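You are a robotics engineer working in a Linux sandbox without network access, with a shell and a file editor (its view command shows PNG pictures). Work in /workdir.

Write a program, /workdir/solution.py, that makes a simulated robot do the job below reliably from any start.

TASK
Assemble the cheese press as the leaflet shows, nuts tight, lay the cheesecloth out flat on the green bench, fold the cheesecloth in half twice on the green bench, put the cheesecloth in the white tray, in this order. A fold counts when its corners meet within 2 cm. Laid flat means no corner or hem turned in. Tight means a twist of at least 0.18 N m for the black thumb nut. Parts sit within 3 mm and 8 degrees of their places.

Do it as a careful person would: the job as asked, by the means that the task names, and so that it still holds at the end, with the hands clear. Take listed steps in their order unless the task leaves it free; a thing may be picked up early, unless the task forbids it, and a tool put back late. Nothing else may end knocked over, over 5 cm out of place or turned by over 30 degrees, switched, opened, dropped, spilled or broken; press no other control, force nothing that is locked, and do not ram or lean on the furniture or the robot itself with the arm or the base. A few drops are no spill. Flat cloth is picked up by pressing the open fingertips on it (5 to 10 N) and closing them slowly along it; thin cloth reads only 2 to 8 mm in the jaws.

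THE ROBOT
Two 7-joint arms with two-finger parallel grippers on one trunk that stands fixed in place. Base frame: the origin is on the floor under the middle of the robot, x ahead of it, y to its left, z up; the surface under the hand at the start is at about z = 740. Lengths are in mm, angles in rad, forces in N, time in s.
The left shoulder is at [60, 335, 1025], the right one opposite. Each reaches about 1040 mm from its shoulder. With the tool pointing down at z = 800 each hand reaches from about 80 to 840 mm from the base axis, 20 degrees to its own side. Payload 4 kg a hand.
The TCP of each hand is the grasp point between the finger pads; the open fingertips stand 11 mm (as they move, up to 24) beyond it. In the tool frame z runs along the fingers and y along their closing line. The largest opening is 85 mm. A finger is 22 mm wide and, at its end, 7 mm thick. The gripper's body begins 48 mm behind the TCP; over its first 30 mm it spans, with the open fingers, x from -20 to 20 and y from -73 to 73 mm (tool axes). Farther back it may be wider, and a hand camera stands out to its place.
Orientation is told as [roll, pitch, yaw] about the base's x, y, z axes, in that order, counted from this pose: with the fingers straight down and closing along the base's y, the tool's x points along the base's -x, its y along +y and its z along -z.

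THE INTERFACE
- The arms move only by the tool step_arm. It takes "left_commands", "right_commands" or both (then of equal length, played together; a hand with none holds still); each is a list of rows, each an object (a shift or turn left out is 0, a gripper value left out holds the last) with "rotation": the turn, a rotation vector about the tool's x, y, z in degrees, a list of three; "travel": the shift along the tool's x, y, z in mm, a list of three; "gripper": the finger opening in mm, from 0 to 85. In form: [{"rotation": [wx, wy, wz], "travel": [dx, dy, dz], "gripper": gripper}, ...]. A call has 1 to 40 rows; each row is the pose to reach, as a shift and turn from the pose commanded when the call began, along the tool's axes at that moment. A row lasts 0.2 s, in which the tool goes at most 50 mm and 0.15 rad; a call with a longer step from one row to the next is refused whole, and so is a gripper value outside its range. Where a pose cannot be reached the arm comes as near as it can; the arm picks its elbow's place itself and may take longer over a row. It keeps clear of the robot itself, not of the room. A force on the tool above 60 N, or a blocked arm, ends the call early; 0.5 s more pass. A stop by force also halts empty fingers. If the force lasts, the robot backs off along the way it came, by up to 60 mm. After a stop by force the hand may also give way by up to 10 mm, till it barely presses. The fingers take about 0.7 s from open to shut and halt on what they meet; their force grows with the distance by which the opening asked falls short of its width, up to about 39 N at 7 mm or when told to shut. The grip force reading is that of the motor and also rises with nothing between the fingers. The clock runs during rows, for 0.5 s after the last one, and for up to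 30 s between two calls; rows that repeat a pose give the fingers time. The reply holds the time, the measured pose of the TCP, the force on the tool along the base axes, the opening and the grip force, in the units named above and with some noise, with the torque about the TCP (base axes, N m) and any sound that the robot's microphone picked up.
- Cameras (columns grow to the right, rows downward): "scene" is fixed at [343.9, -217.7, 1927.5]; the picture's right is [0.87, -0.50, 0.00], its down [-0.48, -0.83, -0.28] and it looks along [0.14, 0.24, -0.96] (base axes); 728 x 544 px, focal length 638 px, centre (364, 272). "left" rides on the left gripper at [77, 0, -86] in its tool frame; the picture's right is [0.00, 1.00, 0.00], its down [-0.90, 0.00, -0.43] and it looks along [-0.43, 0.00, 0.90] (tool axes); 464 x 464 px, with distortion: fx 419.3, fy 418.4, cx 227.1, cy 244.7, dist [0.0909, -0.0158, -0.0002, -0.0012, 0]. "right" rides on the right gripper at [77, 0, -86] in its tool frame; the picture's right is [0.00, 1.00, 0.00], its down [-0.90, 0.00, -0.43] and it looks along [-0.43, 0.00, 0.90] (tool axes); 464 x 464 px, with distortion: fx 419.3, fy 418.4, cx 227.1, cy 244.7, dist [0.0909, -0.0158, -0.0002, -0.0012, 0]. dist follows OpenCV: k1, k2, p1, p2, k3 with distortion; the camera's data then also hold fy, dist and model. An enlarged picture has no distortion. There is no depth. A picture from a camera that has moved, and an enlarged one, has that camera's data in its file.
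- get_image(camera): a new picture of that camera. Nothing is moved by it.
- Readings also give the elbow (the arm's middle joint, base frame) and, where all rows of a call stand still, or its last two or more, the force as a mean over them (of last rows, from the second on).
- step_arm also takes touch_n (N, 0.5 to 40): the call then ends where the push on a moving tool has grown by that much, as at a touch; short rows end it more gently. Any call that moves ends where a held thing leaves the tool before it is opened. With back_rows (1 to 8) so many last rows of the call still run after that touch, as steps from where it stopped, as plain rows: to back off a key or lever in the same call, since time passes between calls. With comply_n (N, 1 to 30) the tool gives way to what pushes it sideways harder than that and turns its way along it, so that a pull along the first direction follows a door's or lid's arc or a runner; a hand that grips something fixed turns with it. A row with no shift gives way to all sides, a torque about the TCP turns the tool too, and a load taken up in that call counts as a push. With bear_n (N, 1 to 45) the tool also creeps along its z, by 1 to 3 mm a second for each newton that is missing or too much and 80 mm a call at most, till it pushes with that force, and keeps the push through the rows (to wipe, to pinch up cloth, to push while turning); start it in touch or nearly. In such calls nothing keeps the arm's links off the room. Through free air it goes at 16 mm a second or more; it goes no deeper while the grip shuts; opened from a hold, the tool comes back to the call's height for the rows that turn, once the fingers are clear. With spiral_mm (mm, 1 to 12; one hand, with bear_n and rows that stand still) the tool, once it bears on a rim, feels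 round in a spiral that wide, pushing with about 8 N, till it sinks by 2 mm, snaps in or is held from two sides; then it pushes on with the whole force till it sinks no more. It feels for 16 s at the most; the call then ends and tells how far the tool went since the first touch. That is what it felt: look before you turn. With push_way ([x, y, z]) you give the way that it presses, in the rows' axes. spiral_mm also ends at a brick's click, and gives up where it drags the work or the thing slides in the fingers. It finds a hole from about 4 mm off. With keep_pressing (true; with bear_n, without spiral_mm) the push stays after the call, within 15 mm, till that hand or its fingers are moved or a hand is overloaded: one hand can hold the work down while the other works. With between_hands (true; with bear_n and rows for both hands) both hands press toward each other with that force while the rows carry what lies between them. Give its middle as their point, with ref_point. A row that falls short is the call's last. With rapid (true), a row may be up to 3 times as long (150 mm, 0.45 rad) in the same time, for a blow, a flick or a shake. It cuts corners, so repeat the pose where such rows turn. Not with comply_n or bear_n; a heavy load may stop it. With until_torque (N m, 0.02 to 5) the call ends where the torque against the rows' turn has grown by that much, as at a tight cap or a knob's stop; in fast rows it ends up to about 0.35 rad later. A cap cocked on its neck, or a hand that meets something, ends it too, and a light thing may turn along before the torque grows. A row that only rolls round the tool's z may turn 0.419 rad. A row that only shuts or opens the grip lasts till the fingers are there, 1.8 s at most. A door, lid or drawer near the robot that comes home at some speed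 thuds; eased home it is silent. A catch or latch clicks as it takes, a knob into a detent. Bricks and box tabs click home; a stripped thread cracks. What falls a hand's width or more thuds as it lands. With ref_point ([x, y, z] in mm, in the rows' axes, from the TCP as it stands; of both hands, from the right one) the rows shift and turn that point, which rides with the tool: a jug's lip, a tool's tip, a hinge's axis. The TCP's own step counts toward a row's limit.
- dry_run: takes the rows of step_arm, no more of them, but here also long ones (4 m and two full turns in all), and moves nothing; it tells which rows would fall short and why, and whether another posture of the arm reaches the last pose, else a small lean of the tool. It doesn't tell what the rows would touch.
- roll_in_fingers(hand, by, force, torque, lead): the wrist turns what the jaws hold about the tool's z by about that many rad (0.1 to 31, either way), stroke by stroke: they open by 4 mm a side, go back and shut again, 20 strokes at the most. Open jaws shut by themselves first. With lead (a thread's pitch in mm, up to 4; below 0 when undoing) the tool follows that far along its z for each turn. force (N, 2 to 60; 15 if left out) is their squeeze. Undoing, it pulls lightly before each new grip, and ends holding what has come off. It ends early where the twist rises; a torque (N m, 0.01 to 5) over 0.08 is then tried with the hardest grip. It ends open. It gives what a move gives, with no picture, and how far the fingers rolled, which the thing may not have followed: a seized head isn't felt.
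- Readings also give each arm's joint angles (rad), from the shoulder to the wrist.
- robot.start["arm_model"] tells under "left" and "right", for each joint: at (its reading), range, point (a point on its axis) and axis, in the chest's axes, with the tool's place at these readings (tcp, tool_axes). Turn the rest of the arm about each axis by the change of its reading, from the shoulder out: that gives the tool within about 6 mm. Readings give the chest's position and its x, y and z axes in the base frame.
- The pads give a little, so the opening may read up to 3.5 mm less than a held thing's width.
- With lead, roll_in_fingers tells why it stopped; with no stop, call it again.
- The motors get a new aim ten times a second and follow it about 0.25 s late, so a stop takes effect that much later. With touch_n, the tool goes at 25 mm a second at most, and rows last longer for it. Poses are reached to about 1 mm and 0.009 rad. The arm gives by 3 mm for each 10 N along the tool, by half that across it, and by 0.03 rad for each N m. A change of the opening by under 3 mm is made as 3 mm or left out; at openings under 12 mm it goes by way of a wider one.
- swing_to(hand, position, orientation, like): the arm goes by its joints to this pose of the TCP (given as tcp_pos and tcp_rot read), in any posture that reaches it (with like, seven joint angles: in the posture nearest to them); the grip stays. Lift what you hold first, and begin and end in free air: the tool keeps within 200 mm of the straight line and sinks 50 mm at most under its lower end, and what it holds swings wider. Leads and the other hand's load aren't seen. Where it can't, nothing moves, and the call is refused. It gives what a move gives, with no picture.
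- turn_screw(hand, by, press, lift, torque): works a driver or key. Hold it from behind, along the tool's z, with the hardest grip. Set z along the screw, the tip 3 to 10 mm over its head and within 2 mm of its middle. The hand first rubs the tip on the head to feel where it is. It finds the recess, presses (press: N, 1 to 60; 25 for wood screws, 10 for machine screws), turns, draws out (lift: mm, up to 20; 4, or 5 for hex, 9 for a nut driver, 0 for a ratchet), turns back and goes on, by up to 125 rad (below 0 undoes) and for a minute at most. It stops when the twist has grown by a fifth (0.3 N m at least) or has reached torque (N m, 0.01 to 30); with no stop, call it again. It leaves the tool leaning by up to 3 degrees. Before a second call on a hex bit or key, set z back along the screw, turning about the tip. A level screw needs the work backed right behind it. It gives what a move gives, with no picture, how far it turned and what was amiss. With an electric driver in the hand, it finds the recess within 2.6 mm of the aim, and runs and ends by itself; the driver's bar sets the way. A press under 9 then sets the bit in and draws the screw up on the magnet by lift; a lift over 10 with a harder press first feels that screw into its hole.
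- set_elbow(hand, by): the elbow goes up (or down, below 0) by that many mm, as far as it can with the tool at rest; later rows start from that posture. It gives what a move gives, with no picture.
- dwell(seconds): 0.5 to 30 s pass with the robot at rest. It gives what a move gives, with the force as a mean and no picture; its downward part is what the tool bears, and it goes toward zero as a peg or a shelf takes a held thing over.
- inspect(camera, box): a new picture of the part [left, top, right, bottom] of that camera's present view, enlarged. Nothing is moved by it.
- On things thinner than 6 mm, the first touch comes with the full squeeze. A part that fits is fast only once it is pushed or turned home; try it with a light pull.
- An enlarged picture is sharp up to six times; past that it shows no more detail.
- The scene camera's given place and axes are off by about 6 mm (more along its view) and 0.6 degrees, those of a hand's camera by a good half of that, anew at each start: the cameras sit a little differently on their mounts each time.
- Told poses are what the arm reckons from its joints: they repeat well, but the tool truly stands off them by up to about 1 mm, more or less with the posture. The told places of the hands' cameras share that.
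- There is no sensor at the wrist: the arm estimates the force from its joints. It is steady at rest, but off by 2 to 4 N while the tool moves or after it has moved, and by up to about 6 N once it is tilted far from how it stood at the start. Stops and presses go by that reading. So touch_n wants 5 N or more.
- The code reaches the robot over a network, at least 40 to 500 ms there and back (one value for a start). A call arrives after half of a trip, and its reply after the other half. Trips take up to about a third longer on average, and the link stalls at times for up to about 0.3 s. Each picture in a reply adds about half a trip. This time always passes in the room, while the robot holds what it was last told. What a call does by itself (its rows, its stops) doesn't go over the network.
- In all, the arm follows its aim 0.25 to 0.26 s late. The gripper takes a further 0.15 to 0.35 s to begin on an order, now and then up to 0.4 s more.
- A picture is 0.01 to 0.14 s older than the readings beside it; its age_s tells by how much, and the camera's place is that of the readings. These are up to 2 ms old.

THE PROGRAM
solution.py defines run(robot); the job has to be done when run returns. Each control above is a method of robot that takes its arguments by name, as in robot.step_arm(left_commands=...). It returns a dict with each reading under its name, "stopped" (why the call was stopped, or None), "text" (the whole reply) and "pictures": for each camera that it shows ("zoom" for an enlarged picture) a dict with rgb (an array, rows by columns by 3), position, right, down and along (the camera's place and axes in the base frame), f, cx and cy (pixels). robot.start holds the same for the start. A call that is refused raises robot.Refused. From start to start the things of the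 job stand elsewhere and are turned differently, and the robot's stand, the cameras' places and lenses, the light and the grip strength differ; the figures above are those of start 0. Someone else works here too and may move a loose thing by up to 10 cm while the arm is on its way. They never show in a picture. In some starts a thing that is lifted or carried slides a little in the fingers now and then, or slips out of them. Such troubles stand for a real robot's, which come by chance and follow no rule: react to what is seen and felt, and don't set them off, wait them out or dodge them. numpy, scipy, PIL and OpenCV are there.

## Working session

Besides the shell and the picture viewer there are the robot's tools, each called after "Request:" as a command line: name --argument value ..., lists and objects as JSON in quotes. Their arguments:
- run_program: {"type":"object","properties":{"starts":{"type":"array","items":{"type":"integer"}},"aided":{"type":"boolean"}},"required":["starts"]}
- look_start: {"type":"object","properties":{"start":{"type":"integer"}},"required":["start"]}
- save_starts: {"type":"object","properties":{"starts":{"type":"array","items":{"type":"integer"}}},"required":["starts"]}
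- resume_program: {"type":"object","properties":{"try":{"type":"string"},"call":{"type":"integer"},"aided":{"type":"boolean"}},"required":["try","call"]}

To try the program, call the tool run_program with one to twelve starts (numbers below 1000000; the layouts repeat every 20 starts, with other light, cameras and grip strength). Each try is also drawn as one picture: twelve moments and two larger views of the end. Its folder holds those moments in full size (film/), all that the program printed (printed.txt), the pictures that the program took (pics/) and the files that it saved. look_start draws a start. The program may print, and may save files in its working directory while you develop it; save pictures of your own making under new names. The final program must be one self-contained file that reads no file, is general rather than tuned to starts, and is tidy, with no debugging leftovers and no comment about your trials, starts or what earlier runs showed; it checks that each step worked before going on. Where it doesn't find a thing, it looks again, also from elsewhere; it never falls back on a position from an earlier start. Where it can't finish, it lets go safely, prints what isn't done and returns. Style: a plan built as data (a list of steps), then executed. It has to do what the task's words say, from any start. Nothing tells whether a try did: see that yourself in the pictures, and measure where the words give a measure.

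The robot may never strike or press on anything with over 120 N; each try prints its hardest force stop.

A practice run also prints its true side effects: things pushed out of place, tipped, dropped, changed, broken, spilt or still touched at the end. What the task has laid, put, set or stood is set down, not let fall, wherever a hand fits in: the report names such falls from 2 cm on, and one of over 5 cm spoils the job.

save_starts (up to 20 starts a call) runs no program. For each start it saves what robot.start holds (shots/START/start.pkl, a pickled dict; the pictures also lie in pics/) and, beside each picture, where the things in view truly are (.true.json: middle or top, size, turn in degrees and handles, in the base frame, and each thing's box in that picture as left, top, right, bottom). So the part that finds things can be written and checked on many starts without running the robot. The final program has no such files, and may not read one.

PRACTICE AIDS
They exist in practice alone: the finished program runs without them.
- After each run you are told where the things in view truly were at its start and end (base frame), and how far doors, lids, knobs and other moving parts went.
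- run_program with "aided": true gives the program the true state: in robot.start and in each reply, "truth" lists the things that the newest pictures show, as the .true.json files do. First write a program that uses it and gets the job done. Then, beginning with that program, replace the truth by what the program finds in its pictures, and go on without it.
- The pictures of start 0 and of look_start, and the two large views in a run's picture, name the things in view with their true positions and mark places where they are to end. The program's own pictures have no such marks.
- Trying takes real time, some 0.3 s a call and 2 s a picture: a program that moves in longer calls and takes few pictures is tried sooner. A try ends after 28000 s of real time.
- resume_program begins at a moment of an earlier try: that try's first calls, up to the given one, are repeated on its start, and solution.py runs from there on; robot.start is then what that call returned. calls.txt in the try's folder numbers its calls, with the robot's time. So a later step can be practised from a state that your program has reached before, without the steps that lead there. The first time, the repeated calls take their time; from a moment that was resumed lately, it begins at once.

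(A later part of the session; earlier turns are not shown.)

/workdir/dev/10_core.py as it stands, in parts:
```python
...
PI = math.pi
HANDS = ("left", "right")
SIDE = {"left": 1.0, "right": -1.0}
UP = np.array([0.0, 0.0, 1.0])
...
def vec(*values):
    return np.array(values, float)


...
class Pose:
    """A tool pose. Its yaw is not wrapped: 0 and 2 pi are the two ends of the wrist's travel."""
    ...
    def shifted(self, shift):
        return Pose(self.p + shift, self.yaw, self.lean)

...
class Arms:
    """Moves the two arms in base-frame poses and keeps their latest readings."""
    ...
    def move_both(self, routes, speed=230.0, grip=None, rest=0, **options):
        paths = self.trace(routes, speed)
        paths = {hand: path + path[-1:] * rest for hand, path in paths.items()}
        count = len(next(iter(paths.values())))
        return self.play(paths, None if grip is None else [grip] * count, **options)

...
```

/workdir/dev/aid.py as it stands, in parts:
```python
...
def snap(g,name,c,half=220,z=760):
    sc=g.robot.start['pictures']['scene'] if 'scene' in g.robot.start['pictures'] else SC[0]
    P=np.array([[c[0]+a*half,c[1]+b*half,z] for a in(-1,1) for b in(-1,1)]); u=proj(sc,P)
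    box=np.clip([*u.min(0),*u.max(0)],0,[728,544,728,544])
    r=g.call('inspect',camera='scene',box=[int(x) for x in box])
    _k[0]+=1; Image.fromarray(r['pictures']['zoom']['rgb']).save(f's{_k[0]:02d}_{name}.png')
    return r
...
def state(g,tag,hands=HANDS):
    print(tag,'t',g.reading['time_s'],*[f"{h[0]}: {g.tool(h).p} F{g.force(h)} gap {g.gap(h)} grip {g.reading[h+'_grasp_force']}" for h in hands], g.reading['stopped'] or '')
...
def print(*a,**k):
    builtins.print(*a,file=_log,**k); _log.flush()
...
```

View /workdir/v/a.png

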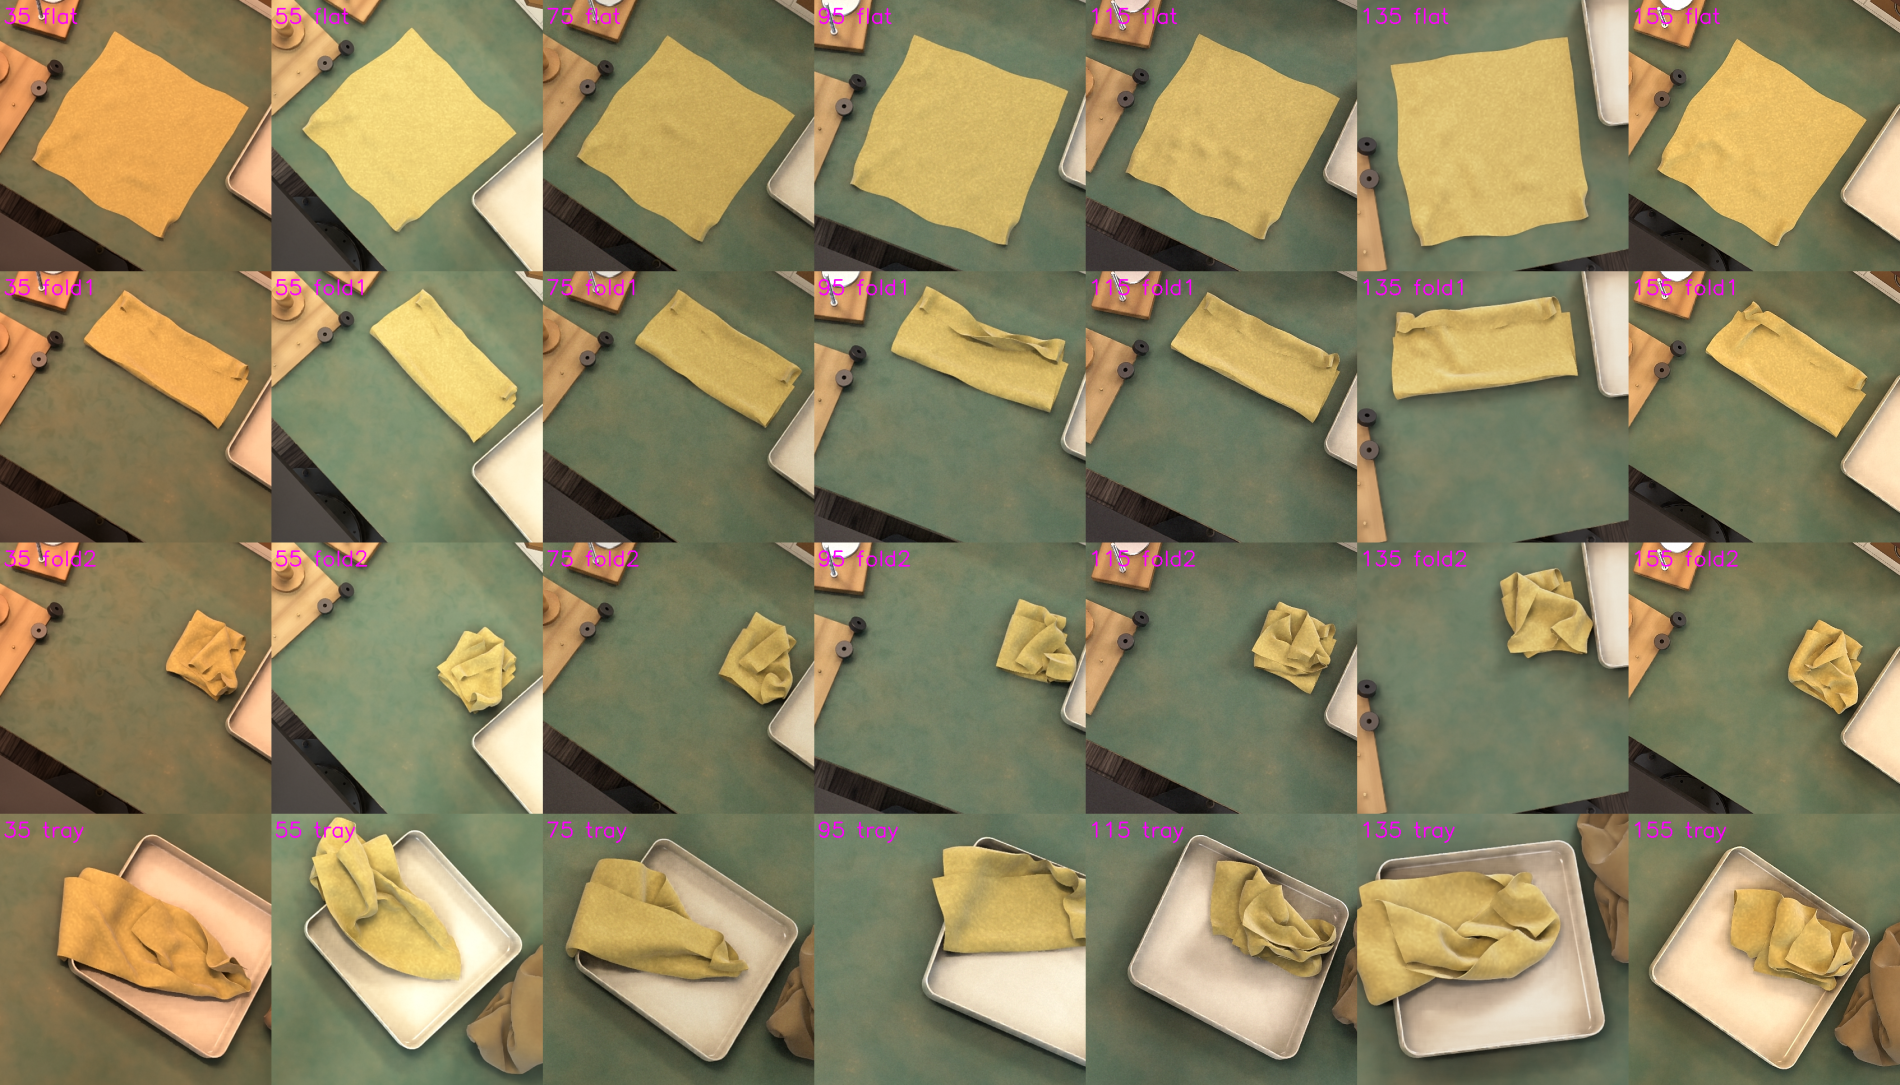

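```bash
cd /workdir; ls; ls dev; cat dev/10_core.py; cat dev/build.sh; cat dev/aid.py
```

```text
__pycache__
dev
pics
runs
shots
solution.py
start0
v
10_core.py
aid.py
base0.py
build.sh
main_c1.py
main_c2.py
main_c3.py
main_c4.py
main_data.py
show.py
tools.py
"""Assemble the cheese press, then spread, fold and put away the cheesecloth.

Lengths are in mm and angles in rad, in the robot's base frame unless a name says otherwise.
"""
import math
from dataclasses import dataclass, field

import cv2
import numpy as np
from scipy import ndimage
from scipy.optimize import least_squares
from scipy.spatial.transform import Rotation

PI = math.pi
HANDS = ("left", "right")
SIDE = {"left": 1.0, "right": -1.0}
UP = np.array([0.0, 0.0, 1.0])
FINGERS_DOWN = np.diag([-1.0, 1.0, -1.0])
BENCH = 740.0
TRAVEL_Z = 985.0


class Trouble(Exception):
    """A step did not work out; it may be tried again."""


# ---------------------------------------------------------------- geometry

def vec(*values):
    return np.array(values, float)


def norm(v):
    return float(np.linalg.norm(v))


def unit(v):
    return np.asarray(v, float) / max(norm(v), 1e-9)


def at_height(point, z):
    return vec(point[0], point[1], z)


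def heading(v):
    return math.atan2(v[1], v[0])


def along(angle):
    return vec(math.cos(angle), math.sin(angle), 0.0)


def wrap(angle, period=2 * PI):
    return (angle + period / 2) % period - period / 2


def turned(rotvec):
    return Rotation.from_rotvec(rotvec).as_matrix()


def about_z(angle):
    return turned(UP * angle)


def rotvec_of(matrix):
    return Rotation.from_matrix(matrix).as_rotvec()


def swing(a, b):
    """The smallest rotation, as a vector, that takes direction a to direction b."""
    axis = np.cross(a, b)
    return unit(axis) * math.atan2(norm(axis), float(np.dot(a, b)))


@dataclass
class Frame:
    """A rigid placement: origin p, and the axes as the columns of R."""
    p: np.ndarray
    R: np.ndarray = field(default_factory=lambda: np.eye(3))

    def __matmul__(self, other):
        return Frame(self.p + self.R @ other.p, self.R @ other.R)

    def inverse(self):
        return Frame(-self.R.T @ self.p, self.R.T)

    def place(self, points):
        return np.asarray(points, float) @ self.R.T + self.p

    def local(self, points):
        return (np.asarray(points, float) - self.p) @ self.R

    def nudged(self, step):
        return Frame(self.p + step[:3], turned(step[3:6]) @ self.R)

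    @property
    def yaw(self):
        return heading(self.R[:, 0])

    @property
    def tilt(self):
        return math.acos(min(1.0, abs(self.R[2, 2])))


@dataclass
class Pose:
    """A tool pose. Its yaw is not wrapped: 0 and 2 pi are the two ends of the wrist's travel."""
    p: np.ndarray
    yaw: float = PI
    lean: np.ndarray = field(default_factory=lambda: np.zeros(3))

    @staticmethod
    def of(frame, near_yaw):
        lean = swing(-UP, frame.R[:, 2])
        yaw = heading((turned(-lean) @ frame.R @ FINGERS_DOWN)[:, 0])
        return Pose(frame.p.copy(), near_yaw + wrap(yaw - near_yaw), lean)

    @property
    def frame(self):
        return Frame(self.p, turned(self.lean) @ about_z(self.yaw) @ FINGERS_DOWN)

    def shifted(self, shift):
        return Pose(self.p + shift, self.yaw, self.lean)

    def at(self, z):
        return Pose(at_height(self.p, z), self.yaw, self.lean)

    def toward(self, other, share):
        return Pose(self.p + (other.p - self.p) * share, self.yaw + (other.yaw - self.yaw) * share,
                    self.lean + (other.lean - self.lean) * share)


def shoulder(hand):
    return vec(60.0, 335.0 * SIDE[hand], 1025.0)


def easy_yaw(hand, point):
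    """The yaw at which the wrist is in the middle of its travel over this point."""
    return PI + heading(point - shoulder(hand))


def nearest_yaw(yaw, wanted, period=2 * PI):
    return wanted + wrap(yaw - wanted, period)


# ---------------------------------------------------------------- the arms

class Arms:
    """Moves the two arms in base-frame poses and keeps their latest readings."""

    def __init__(self, robot):
        self.robot = robot
        self.reading = robot.start
        self.aim = {}
        for hand in HANDS:
            roll = self.joints(hand)[6]
            self.aim[hand] = Pose.of(self.tool(hand), easy_yaw(hand, self.tool(hand).p) - SIDE[hand] * roll)

    def call(self, name, **arguments):
        try:
            reply = getattr(self.robot, name)(**arguments)
        except self.robot.Refused as refusal:
            raise Trouble(f"{name} was refused: {refusal}") from refusal
        if "left_tcp_pos" in reply:
            self.reading = reply
        return reply

    def tool(self, hand):
        turn = Rotation.from_euler("xyz", self.reading[hand + "_tcp_rot"]).as_matrix()
        return Frame(vec(*self.reading[hand + "_tcp_pos"]), turn @ FINGERS_DOWN)

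    def joints(self, hand):
        return vec(*self.reading[hand + "_joint angles"])

    def gap(self, hand):
        return float(self.reading[hand + "_finger_gap"])

    def force(self, hand):
        return vec(*self.reading.get(hand + "_mean force", self.reading[hand + "_ft_force"]))

    def resync(self, hand):
        self.aim[hand] = Pose.of(self.tool(hand), self.aim[hand].yaw)

    def rows(self, hand, poses, grips=None):
        start = self.aim[hand].frame.inverse()
        rows = []
        for i, pose in enumerate(poses):
            step = start @ pose.frame
            rows.append({"travel": step.p.tolist(), "rotation": np.degrees(rotvec_of(step.R)).tolist()})
            if grips is not None and grips[i] is not None:
                rows[-1]["gripper"] = float(grips[i])
        return rows

    def play(self, paths, grips=None, **options):
        """Runs one pose a row for each hand in paths. Returns why it was stopped, or None."""
        for first in range(0, len(next(iter(paths.values()))), 40):
            part = slice(first, first + 40)
            commands = {hand + "_commands": self.rows(hand, path[part], grips and grips[part])
                        for hand, path in paths.items()}
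            reply = self.call("step_arm", **commands, **options)
            stopped = reply["stopped"] or ("out of reach" if "out of reach" in reply["text"] else None)
            for hand, path in paths.items():
                self.aim[hand] = path[part][-1]
                if stopped or "bear_n" in options:
                    self.resync(hand)
            if stopped:
                return stopped
        return None

    def trace(self, routes, speed):
        """Cuts routes (equally many way poses for each hand) into rows."""
        paths = {hand: [] for hand in routes}
        here = {hand: self.aim[hand] for hand in routes}
        for goals in zip(*routes.values()):
            count = 1
            for hand, goal in zip(routes, goals):
                turn = abs(goal.yaw - here[hand].yaw) + norm(goal.lean - here[hand].lean)
                count = max(count, math.ceil(norm(goal.p - here[hand].p) / (0.2 * speed)), math.ceil(turn / 0.14))
            for hand, goal in zip(routes, goals):
                paths[hand] += [here[hand].toward(goal, (i + 1) / count) for i in range(count)]
                here[hand] = goal
        return paths

    def move_both(self, routes, speed=230.0, grip=None, rest=0, **options):
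        paths = self.trace(routes, speed)
        paths = {hand: path + path[-1:] * rest for hand, path in paths.items()}
        count = len(next(iter(paths.values())))
        return self.play(paths, None if grip is None else [grip] * count, **options)

    def move(self, hand, *route, **options):
        return self.move_both({hand: route}, **options)
#!/bin/bash
# usage: build.sh [dev mains...]  -> solution.py
cd /workdir
cat dev/[1-9][0-9]_*.py "$@" > solution.py && python3 -m py_compile solution.py
import pickle
from PIL import Image
np.set_printoptions(precision=1,suppress=True,linewidth=200)
def proj(c,P):
    d=np.asarray(P,float)-c['position']; z=d@c['along']
    return np.stack([c['cx']+c['f']*(d@c['right'])/z,c['cy']+c['f']*(d@c['down'])/z],-1)
def things(T):
    if isinstance(T,dict): T=T.get('scene',T)
    if isinstance(T,dict): T=T['things']
    return T
def thing(r,n):
    return [t for t in things(r['truth']) if t['name']==n]
_k=[0]
def snap(g,name,c,half=220,z=760):
    sc=g.robot.start['pictures']['scene'] if 'scene' in g.robot.start['pictures'] else SC[0]
    P=np.array([[c[0]+a*half,c[1]+b*half,z] for a in(-1,1) for b in(-1,1)]); u=proj(sc,P)
    box=np.clip([*u.min(0),*u.max(0)],0,[728,544,728,544])
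    r=g.call('inspect',camera='scene',box=[int(x) for x in box])
    _k[0]+=1; Image.fromarray(r['pictures']['zoom']['rgb']).save(f's{_k[0]:02d}_{name}.png')
    return r
SC=[None]
def hsnap(g,name,h):
    r=g.call('get_image',camera=h)
    _k[0]+=1; Image.fromarray(r['pictures'][h]['rgb']).save(f's{_k[0]:02d}_{name}.png')
    return r
def state(g,tag,hands=HANDS):
    print(tag,'t',g.reading['time_s'],*[f"{h[0]}: {g.tool(h).p} F{g.force(h)} gap {g.gap(h)} grip {g.reading[h+'_grasp_force']}" for h in hands], g.reading['stopped'] or '')
import os,re
def startno():
    m=re.search(r'start(\d+)',os.getcwd()); return int(m.group(1)) if m else -1
def cloth(r):
    c=thing(r,'cheesecloth')
    if not c: print('no cloth'); return None
    c=c[0]; print('   cloth',np.array(c['own_corners']).astype(int).tolist(),'top',c['top_z'],'open',c['lies_open']); return np.array(c['own_corners'])
import builtins
_log=open('log.txt','a')
def print(*a,**k):
    builtins.print(*a,file=_log,**k); _log.flush()
_call=Arms.call
def _logged(self,name,**k):
    try: r=_call(self,name,**k)
    except Trouble as e:
        print('  !!',e); raise
    self.ncall=getattr(self,'ncall',0)+1
    if 'left_tcp_pos' in r:
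        extra=[l for l in r['text'].split('\n') if not re.match(r'(left_|right_|chest|time_s|(left|right) joints allow)',l)]
        extra=[l.split('; the commanded')[0] for l in extra]
        if extra: print(f'  #{self.ncall} {name}:',' | '.join(extra)[:400])
        if any('short' in l for l in extra): print('     q',np.array(r['left_joint angles']).round(2).tolist(),np.array(r['right_joint angles']).round(2).tolist())
    return r
Arms.call=_logged
```

```bash
cd /workdir; cat dev/main_c4.py; cat dev/tools.py; cat dev/show.py
```

```text
def tip(gap): return float(np.interp(gap,[0,20,40,60,85],[24.3,23.8,22.2,18.8,11]))
def pinch(g,spots,opening,need=1.2,thick=0,force=7):
  z=BENCH+tip(opening)+thick
  for attempt in range(3):
    g.move_both({h:[p.at(800),p.at(z+8),p.at(z+4),p.at(z+1)] for h,(p,d) in spots.items()},grip=opening)
    g.play({h:[p.at(z+1)]*4 for h,(p,d) in spots.items()},bear_n=force)
    gaps=list(np.linspace(opening,14,5)[1:])+[0,0,0,0]
    g.play({h:[g.aim[h].shifted(d*(opening-w)/2) for w in gaps] for h,(p,d) in spots.items()},gaps,bear_n=force); state(g,'shut',list(spots))
    spots={h:(p.shifted(d*5),d) for h,(p,d) in spots.items() if g.gap(h)<need}
    if not spots: return
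    for h in spots: hsnap(g,'missed',h); g.move(h,g.aim[h].at(790),grip=opening); hsnap(g,'missed2',h)
def park(g,hands=HANDS):
    g.move_both({h:[g.aim[h].at(880),Pose(vec(330,450*SIDE[h],1000),g.aim[h].yaw)] for h in hands})
def arc(A,b,height,rel,n=12):
    out=[]; a=A.p
    for s in np.linspace(0,1,n+1)[1:]:
        t=(1-math.cos(s*PI))/2; P=a+(b-a)*t; P[2]=BENCH+24+height*math.sin(s*PI)+rel*t
        out.append(Pose(P,A.yaw))
    return out
def letgo(g,D,wide=55,**k):
    gaps=list(np.linspace(14,wide,5))+[wide]
    g.play({h:[g.aim[h].shifted(d*w/2) for w in gaps] for h,d in D.items()},gaps,**k)
def run(robot):
    g=Arms(robot); n=startno(); v=(n//20-1)%7
    opening,out,hem=38,[-2,-2,-4,-4,0,0,-2][v],4
    op2,hem2,rel2,rev,carry=[(38,4,15,0,'mid'),(38,4,25,0,'corner'),(30,4,15,0,'mid'),(46,4,20,0,'corner'),(38,4,4,1,'mid'),(38,9,20,0,'corner'),(38,0,20,0,'mid')][v]
    print('variant',out,op2,hem2,rel2,rev,carry)
    K=cloth(robot.start); mid=vec(440,35,760); tray=thing(robot.start,'white tray')[0]
    def spot(h,corner,d,s,want=PI):
        yaw=nearest_yaw(heading(d),want,PI); return Pose(corner+d*hem+s*(out+opening/2),yaw),s
    nl,nr=K[2],K[3]
    e=unit(at_height(nl-nr,0)); f=vec(e[1],-e[0],0)
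    S={'left':spot('left',nl,turned(UP*.2)@f,turned(UP*.2)@-e),'right':spot('right',nr,f,e)}
    g.move_both({h:[S[h][0].at(1000)] for h in HANDS})
    pinch(g,S,opening)
    W=310-2*(out+opening)
    def line(x,z,w=W,lean=0): return {h:Pose(vec(x,35+SIDE[h]*w/2,z),PI,vec(0,-lean,0)) for h in HANDS}
    def route(*L): return {h:[l[h] for l in L] for h in HANDS}
    g.move_both({h:[g.aim[h].at(800)] for h in HANDS},speed=100)
    g.move_both(route(line(330,900,W-10),line(480,1085),line(640,1085,W,.2)),speed=200,rest=1)
    g.move_both(route(line(640,1060,W,.2),line(380,810),line(330,777),line(280,775)),speed=150,rest=1); state(g,'laid')
    letgo(g,{h:vec(0,SIDE[h],0) for h in HANDS})
    park(g); K=cloth(snap(g,'flat',mid,220))
    fr,fl,nl,nr=K
    e=unit(at_height(fl-fr,0)); d=vec(e[1],-e[0],0)
    S={'left':spot('left',nl,d,-e),'right':spot('right',nr,d,e)}
    g.move_both({h:[S[h][0].at(900)] for h in HANDS})
    pinch(g,S,opening)
    goal={'left':fl,'right':fr}
    g.move_both({h:arc(g.aim[h],goal[h]-e*SIDE[h]*(out+opening)+d*0,110,15) for h in HANDS},speed=130,rest=1); state(g,'over')
    letgo(g,{h:e*SIDE[h] for h in HANDS})
    park(g); K=cloth(snap(g,'fold1',mid,220)); print('miss',(K[3]-K[0])[:2],(K[2]-K[1])[:2])
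    L=(K[1]+K[2])/2-d*77; Rr=(K[0]+K[3])/2-d*77
    P=Pose(L-e*hem2,nearest_yaw(heading(e),PI/2,PI))
    g.move('left',P.at(900)); pinch(g,{'left':(P,d*0)},op2,need=1.2,thick=2); hsnap(g,'p2','left')
    g.move('left',*arc(g.aim['left'],Rr+e*(hem2-4),110,rel2+4),speed=130,rest=1); state(g,'over2',['left']); hsnap(g,'o2','left')
    if rev:
        g.play({'left':[g.aim['left']]*4},bear_n=3); letgo(g,{'left':e*0},op2+8,bear_n=3)
    else: letgo(g,{'left':e*0},65)
    park(g,['left']); K=cloth(snap(g,'fold2',mid,220)); print('spread',max(norm((a-b)[:2]) for a in K for b in K))
    C=K.mean(0); T=vec(*tray['centre']); ty=math.radians(tray['yaw'])
    a=along(nearest_yaw(ty,heading(-e),PI/2)); b=np.cross(UP,a)
    yaw=nearest_yaw(heading(e),PI/2,PI); dy=wrap(heading(a)-heading(-e))
    if carry=='mid': P=Pose(C-d*77+e*12,yaw); pin=d*0; G=T+a*66; op=44
    else: P=Pose(C+e*12-d*17,yaw); pin=-d; G=T+a*66+b*36; op=44
    g.move('right',P.at(900)); pinch(g,{'right':(P,pin)},op,thick=5); hsnap(g,'p3','right')
    A=g.aim['right']
    g.move('right',A.shifted(e*30).at(840),A.shifted(e*40).at(990),Pose(at_height(G-a*140,990),yaw+dy),Pose(at_height(G-a*140,915),yaw+dy),Pose(at_height(G-a*25,795),yaw+dy),Pose(at_height(G,780),yaw+dy),speed=130,rest=1)
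    state(g,'tray',['right']); letgo(g,{'right':-pin},60)
    park(g,['right']); K=cloth(snap(g,'tray',T,160)); print('spread',max(norm((a-b)[:2]) for a in K for b in K))
import pickle,glob,numpy as np,cv2,sys,os
from PIL import Image
def lib():
    src=''.join(open(f).read() for f in sorted(glob.glob('/workdir/dev/[1-9][0-9]_*.py')))
    import types
    m=types.ModuleType('sol'); sys.modules['sol']=m; open('/tmp/sol_lib.py','w').write(src); exec(compile(src,'/tmp/sol_lib.py','exec'),m.__dict__); return m
def data(n,run='005'): return pickle.load(open(glob.glob(f'/workdir/runs/{run}_start{n}/data.pkl')[0],'rb'))
STARTS=[20,21,22,23,24,25,26,27,28,29,32,35]
def sheet(ims,cols,name,w=1600,labels=None):
    h0=max(i.shape[0] for i in ims); w0=max(i.shape[1] for i in ims)
    out=[]
    for k,i in enumerate(ims):
        if i.ndim==2: i=np.dstack([i]*3)
        o=np.zeros((h0,w0,3),np.uint8); o[:i.shape[0],:i.shape[1]]=i[...,:3]
        if labels: cv2.putText(o,str(labels[k]),(5,int(22*w0*cols/w)+2),0,.7*w0*cols/w,(255,0,255),2)
        out.append(o)
    while len(out)%cols: out.append(out[0]*0)
    im=np.vstack([np.hstack(out[k:k+cols]) for k in range(0,len(out),cols)])
    if im.shape[1]!=w: im=cv2.resize(im,(w,int(im.shape[0]*w/im.shape[1])),interpolation=cv2.INTER_AREA if im.shape[1]>w else cv2.INTER_CUBIC)
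    Image.fromarray(im).save(f'/workdir/v/{name}.png')
def topview(c,x0,x1,y0,y1,z,res):
    X,Y=np.meshgrid(np.arange(x1,x0,-res),np.arange(y1,y0,-res),indexing='ij')
    d=np.stack([X,Y,X*0+z],-1)-c['position']; w=d@c['along']
    return cv2.remap(c['rgb'],(c['cx']+c['f']*(d@c['right'])/w).astype('f4'),(c['cy']+c['f']*(d@c['down'])/w).astype('f4'),cv2.INTER_LINEAR)
import sys; sys.path.insert(0,'/workdir/dev')
from tools import *
run=sys.argv[1]; pat=sys.argv[2] if len(sys.argv)>2 else 's[0-9]*.png'; cols=int(sys.argv[3]) if len(sys.argv)>3 else 4; w=int(sys.argv[4]) if len(sys.argv)>4 else 1600
fs=[f for p in pat.split(',') for f in sorted(glob.glob(f'/workdir/runs/{run}/{p}'))]
sheet([np.array(Image.open(f).convert('RGB')) for f in fs],cols,'a',w,labels=[f.split('/')[3].split('start')[1]+' '+os.path.basename(f)[:-4] for f in fs])
```

View /workdir/start0/pics/000_scene.png

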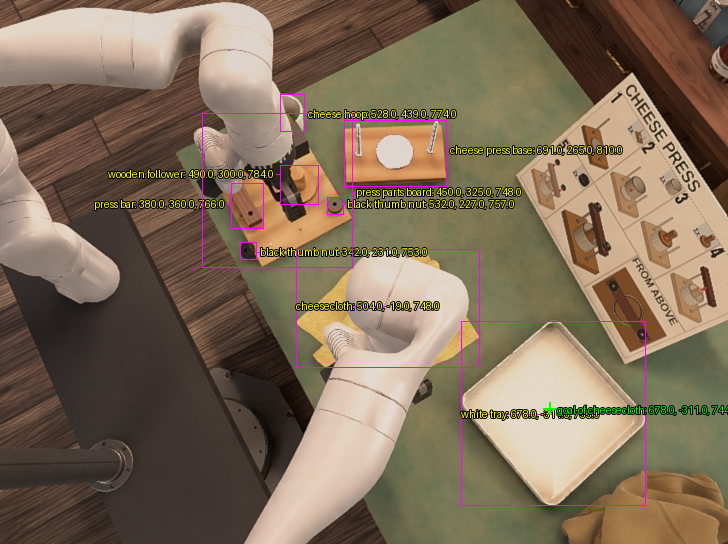

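```bash
cd /workdir; cat > dev/main_c5.py <<'EOF'
def run(robot):
    g=Arms(robot)
    def pair(y,sep,th,z=960,x=520):
        return {h:Pose(vec(x-SIDE[h]*sep/2,y,z),PI+SIDE[h]*PI/2,th*np.cross(UP,vec(0,SIDE[h],0))) for h in HANDS}
    g.move_both({h:[Pose(vec(450,250*SIDE[h],1000),PI+SIDE[h]*PI/2)] for h in HANDS})
    for th in (.55,.45,.35,.25,.15):
        try:
            P=pair(35,125,th)
            g.move_both({h:[P[h].shifted(vec(0,60*SIDE[h],0))] for h in HANDS},grip=38); state(g,f'pre {th}')
            g.move_both({h:[P[h]] for h in HANDS},speed=80); state(g,f'in {th}')
            P=pair(35,83,th)
            g.move_both({h:[P[h]] for h in HANDS},speed=30,grip=0,rest=3); state(g,f'shut {th}')
            snap(g,f'th{th}',vec(520,35,0),200,1000)
            for y in (190,-120):
                P=pair(y,83,th,z=900 if y<0 else 940)
                g.move_both({h:[P[h]] for h in HANDS},speed=150); state(g,f'y {y}')
            P=pair(35,125,th)
            g.move_both({h:[P[h].shifted(vec(0,60*SIDE[h],0))] for h in HANDS})
        except Trouble as e: print('trouble',e)
EOF
dev/build.sh dev/aid.py dev/main_c5.py
python3 - <<'EOF'
import json,glob,numpy as np
for n in range(20):
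    f=sorted(glob.glob(f'/workdir/shots/{n}/**/*scene.true.json',recursive=True))[0]
    T=json.load(open(f)); T=T['things'] if isinstance(T,dict) else T
    o={t['name']:t for t in T}
    def c(k): 
        t=o.get(k); 
        return 'none' if not t else f"{t['centre'][0]:.0f},{t['centre'][1]:.0f}/{t.get('yaw',0):.0f}"
    tr=o['white tray']['centre']
    print(n,'tray',c('white tray'),'D',int(np.hypot(tr[0]-60,tr[1]-335)),'board',c('press parts board'),'base',c('cheese press base'),'cloth',c('cheesecloth'), 'bench',c('green bench'))
print(list(o))
EOF
```

```text
Traceback (most recent call last):
  File "<stdin>", line 10, in <module>
  File "<stdin>", line 8, in c
KeyError: 'centre'
```

Request:
run_program --starts '[20]' --aided true

```text
start 20: the program ran to its end; ended at 77 s after 36 calls; force stops 0; side effects: none; picture: runs/010_start20/film.png
truly, at the start (base frame, mm): cheese press base middle [691.0, 265.0, 810.0], turned 153.0 degrees; cheese hoop middle [528.0, 439.0, 774.0], turned -159.0 degrees; wooden follower middle [490.0, 300.0, 784.0], turned -90.0 degrees; press bar middle [380.0, 360.0, 766.0], turned -90.0 degrees; black thumb nut middle [342.0, 231.0, 753.0], turned 102.0 degrees; black thumb nut middle [532.0, 227.0, 757.0], turned 11.0 degrees; cheesecloth middle [504.0, -19.0, 748.0], its own corners [[641.0, -134.0, 741.0], [645.0, 66.0, 741.0], [355.0, 63.0, 741.0], [389.0, -156.0, 742.0]], 61% lying open; green bench top [713.0, -120.0, 740.0], turned -90.0 degrees; cloth tray top [678.0, -311.0, 744.0], turned -81.0 degrees; press parts board middle [450.0, 325.0, 748.0], turned -90.0 degrees; white tray middle [678.0, -311.0, 755.0], turned -81.0 degrees
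truly, at the end (base frame, mm): cheese press base middle [691.0, 265.0, 810.0], turned 153.0 degrees; cheese hoop middle [528.0, 439.0, 774.0], turned -159.0 degrees; wooden follower middle [490.0, 300.0, 784.0], turned -90.0 degrees; press bar middle [380.0, 360.0, 766.0], turned -90.0 degrees; black thumb nut middle [342.0, 231.0, 753.0], turned 102.0 degrees; black thumb nut middle [532.0, 227.0, 757.0], turned 11.0 degrees; cheesecloth middle [504.0, -19.0, 748.0], its own corners [[641.0, -134.0, 741.0], [645.0, 66.0, 741.0], [355.0, 63.0, 741.0], [389.0, -156.0, 742.0]], 61% lying open; green bench top [713.0, -120.0, 740.0], turned -90.0 degrees; cloth tray top [678.0, -311.0, 744.0], turned -81.0 degrees; press parts board middle [450.0, 325.0, 748.0], turned -90.0 degrees; white tray middle [678.0, -311.0, 755.0], turned -81.0 degrees; cheese press leaflet middle [961.0, -110.0, 873.0], turned -95.0 degrees
```

```bash
cd /workdir; cut -c1-260 runs/010_start20/log.txt; python3 dev/show.py '010_start20' 's0[1-4]*.png' 4 1600
python3 - <<'EOF'
import json,glob,numpy as np
for n in range(20):
    f=sorted(glob.glob(f'/workdir/shots/{n}/**/*scene.true.json',recursive=True))[0]
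    T=json.load(open(f)); T=T['things'] if isinstance(T,dict) else T
    o={t['name']:t for t in T}
    def p(t): return t.get('centre') or t.get('top') or t.get('top_centre')
    def c(k): 
        t=o.get(k); 
        return 'none' if not t else f"{p(t)[0]:.0f},{p(t)[1]:.0f}/{t.get('yaw',0):.0f}"
    if n==0: print(o['green bench'])
    tr=o['white tray']['centre']
    print(n,'tray',c('white tray'),'D',int(np.hypot(tr[0]-60,tr[1]-335)),'board',c('press parts board'),'base',c('cheese press base'),'cloth',c('cheesecloth'))
EOF
```

```text
pre 0.55 t 9.6 l: [458.   95.7 959.6] F[-1.   1.1 -0.7] gap 38.4 grip 0.0 r: [582.3 -25.1 959.6] F[0.3 2.1 0.4] gap 38.4 grip 0.1 
in 0.55 t 11.1 l: [457.6  34.8 960.1] F[-0.2  0.6  0.6] gap 38.4 grip 0.1 r: [582.6  34.6 959.7] F[-0.4  1.6  1.4] gap 38.4 grip 0.1 
shut 0.55 t 13.1 l: [478.4  35.  960.1] F[-3.1 -0.7  0.1] gap 0.0 grip 34.7 r: [561.3  34.8 959.8] F[ 0.7  1.6 -0. ] gap 0.0 grip 30.5 
y 190 t 15.4 l: [478.3 190.3 940. ] F[-0.7 -1.  -0.2] gap 0.0 grip 34.3 r: [561.3 189.9 939.3] F[ 1.1  1.9 -0.2] gap 0.0 grip 30.6 
y -120 t 18.3 l: [ 478.3 -120.6  900.2] F[-0.4  0.3  0.4] gap 0.0 grip 34.8 r: [ 560.2 -119.7  900.6] F[0.  2.6 1.5] gap 0.0 grip 30.5 
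pre 0.45 t 22.9 l: [457.4  95.  960.1] F[-1.6 -0.6 -0.2] gap 38.0 grip 0.1 r: [582.1 -24.6 959.5] F[0.6 2.9 1. ] gap 38.0 grip 0.0 
in 0.45 t 24.4 l: [457.   34.4 959.1] F[-0.8  1.4 -0.3] gap 38.0 grip 0.2 r: [582.7  35.4 959.7] F[-0.1  1.7  0.5] gap 38.0 grip 0.0 
shut 0.45 t 26.4 l: [478.5  35.2 959.6] F[-1.5  0.4  0.1] gap 0.0 grip 35.2 r: [561.6  34.8 959.8] F[-0.6  2.2  0.8] gap 0.0 grip 34.5 
y 190 t 29.5 l: [478.8 189.1 940. ] F[-0.4 -1.7  0.2] gap 0.0 grip 34.6 r: [561.2 190.1 940. ] F[0.2 2.5 0.4] gap 0.0 grip 34.5 
y -120 t 33.2 l: [ 478.6 -119.3  899.7] F[ 0.3 -0.6  0.3] gap 0.0 grip 34.8 r: [ 561.3 -119.6  900.4] F[-0.3  1.5  1.3] gap 0.0 grip 34.6 
pre 0.35 t 37.7 l: [457.9  94.5 959.6] F[-1.8 -1.   0.7] gap 38.0 grip 0.1 r: [582.2 -25.1 960.2] F[-0.5  1.6  0.6] gap 38.0 grip 0.0 
in 0.35 t 39.2 l: [456.9  35.  959.2] F[-1.9  0.9  1. ] gap 38.0 grip 0.0 r: [582.3  34.8 959.4] F[-0.6  2.   1.2] gap 38.0 grip 0.1 
shut 0.35 t 41.3 l: [478.6  35.  959.3] F[-2.9 -0.3  1.5] gap 0.0 grip 34.2 r: [561.3  35.  960.3] F[0.  1.9 0.3] gap 0.0 grip 34.5 
y 190 t 43.7 l: [478.6 190.1 940.2] F[-0.2 -0.1  0.2] gap 0.0 grip 34.1 r: [561.  190.1 939.6] F[ 1.7  1.5 -0.7] gap 0.0 grip 34.5 
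y -120 t 47.4 l: [ 478.2 -119.9  899.8] F[-2.8  0.   0. ] gap 0.0 grip 33.9 r: [ 561.4 -119.3  899.8] F[-0.3  0.7 -0.1] gap 0.0 grip 34.1 
pre 0.25 t 51.9 l: [457.4  95.3 959.5] F[-0.6  0.8  0. ] gap 38.0 grip 0.1 r: [582.3 -24.8 959.8] F[-0.2  1.   0.6] gap 38.0 grip 0.0 
in 0.25 t 53.4 l: [457.3  34.7 959.4] F[ 0.5 -0.3  0.8] gap 38.0 grip 0.0 r: [581.8  35.9 959.9] F[ 0.  -0.2  0.9] gap 38.0 grip 0.0 
shut 0.25 t 55.5 l: [478.7  36.  959.7] F[-4.5  0.2  0.5] gap 0.0 grip 34.2 r: [562.5  32.9 959.2] F[ 2.  -2.  -0.2] gap 0.0 grip 34.2 
y 190 t 57.9 l: [478.6 191.5 939.8] F[-3.6  0.  -0.1] gap 0.0 grip 34.4 r: [561.8 188.6 939.5] F[ 2.4 -2.   0.6] gap 0.0 grip 34.4 
y -120 t 60.8 l: [ 478.5 -118.9  900.1] F[-1.2  5.   1.4] gap 0.0 grip 35.0 r: [ 561.1 -121.4  899.6] F[ 1.3 -2.9 -0.6] gap 0.0 grip 34.8 
pre 0.15 t 65.4 l: [457.4  95.2 959.5] F[-0.7 -0.9  1.9] gap 38.0 grip 0.1 r: [582.3 -25.  959.5] F[-0.5  0.7  0.4] gap 38.0 grip 0.0 
in 0.15 t 66.9 l: [458.3  36.7 959.6] F[0.  3.9 0.3] gap 38.0 grip 0.6 r: [583.   33.1 959.3] F[ 1.3 -2.7 -0.2] gap 38.0 grip 0.2 
shut 0.15 t 69.0 l: [476.3  38.3 959.2] F[-8.   6.6  1.7] gap 0.0 grip 34.3 r: [566.5  28.7 958.6] F[ 7.  -6.9  0.5] gap 0.0 grip 33.8 
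y 190 t 71.4 l: [477.1 193.6 939.4] F[-5.9  5.6  1.1] gap 0.0 grip 33.7 r: [566.2 184.1 938.7] F[ 4.3 -7.4 -0.1] gap 0.0 grip 34.0 
y -120 t 74.3 l: [ 476.7 -116.9  898.9] F[-6.6  9.1  3. ] gap 0.0 grip 33.8 r: [ 565.2 -126.3  898.9] F[ 4.6 -7.9 -1.1] gap 0.0 grip 33.7 
{'name': 'green bench', 'top': [713.0, -120.0, 740.0], 'size': [1220.0, 790.0], 'yaw': -90.0}
0 tray 678,-311/-81 D 894 board 450,325/-90 base 691,265/153 cloth 504,-19/0
1 tray 523,-358/-74 D 833 board 392,278/-91 base 638,226/-113 cloth 454,-79/0
2 tray 566,-282/-106 D 797 board 354,316/-93 base 597,275/-96 cloth 451,38/0
3 tray 585,-265/-82 D 797 board 396,364/-87 base 660,356/41 cloth 492,28/0
4 tray 564,-308/-107 D 816 board 341,327/-92 base 595,347/71 cloth 427,-9/0
5 tray 532,-245/-118 D 747 board 359,368/-90 base 585,391/58 cloth 446,37/0
6 tray 576,-262/-93 D 789 board 400,325/-90 base 635,329/163 cloth 522,-5/0
7 tray 479,-266/-94 D 732 board 368,346/-99 base 595,396/-108 cloth 403,36/0
8 tray 673,-318/-78 D 895 board 501,289/-92 base 740,286/-23 cloth 646,-12/0
9 tray 625,-311/-99 D 858 board 450,325/-90 base 694,291/-84 cloth 608,-14/0
10 tray 453,-253/-83 D 707 board 352,365/-88 base 603,394/67 cloth 499,72/0
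11 tray 538,-322/-98 D 812 board 408,320/-90 base 668,334/-9 cloth 467,3/0
12 tray 598,-360/-71 D 878 board 402,207/-86 base 630,204/-85 cloth 525,-115/0
13 tray 595,-349/-102 D 868 board 383,280/-88 base 640,304/-148 cloth 509,-70/0
14 tray 527,-323/-87 D 806 board 349,321/-90 base 592,342/-40 cloth 412,29/0
15 tray 527,-281/-94 D 773 board 350,375/-90 base 602,333/13 cloth 404,48/0
16 tray 455,-320/-83 D 764 board 338,298/-89 base 620,285/-95 cloth 482,20/0
17 tray 472,-388/-89 D 832 board 342,259/-88 base 593,345/-162 cloth 472,1/0
18 tray 518,-263/-105 D 753 board 386,336/-87 base 626,271/-68 cloth 527,39/0
19 tray 576,-362/-113 D 867 board 443,273/-89 base 690,213/25 cloth 559,-65/0
```

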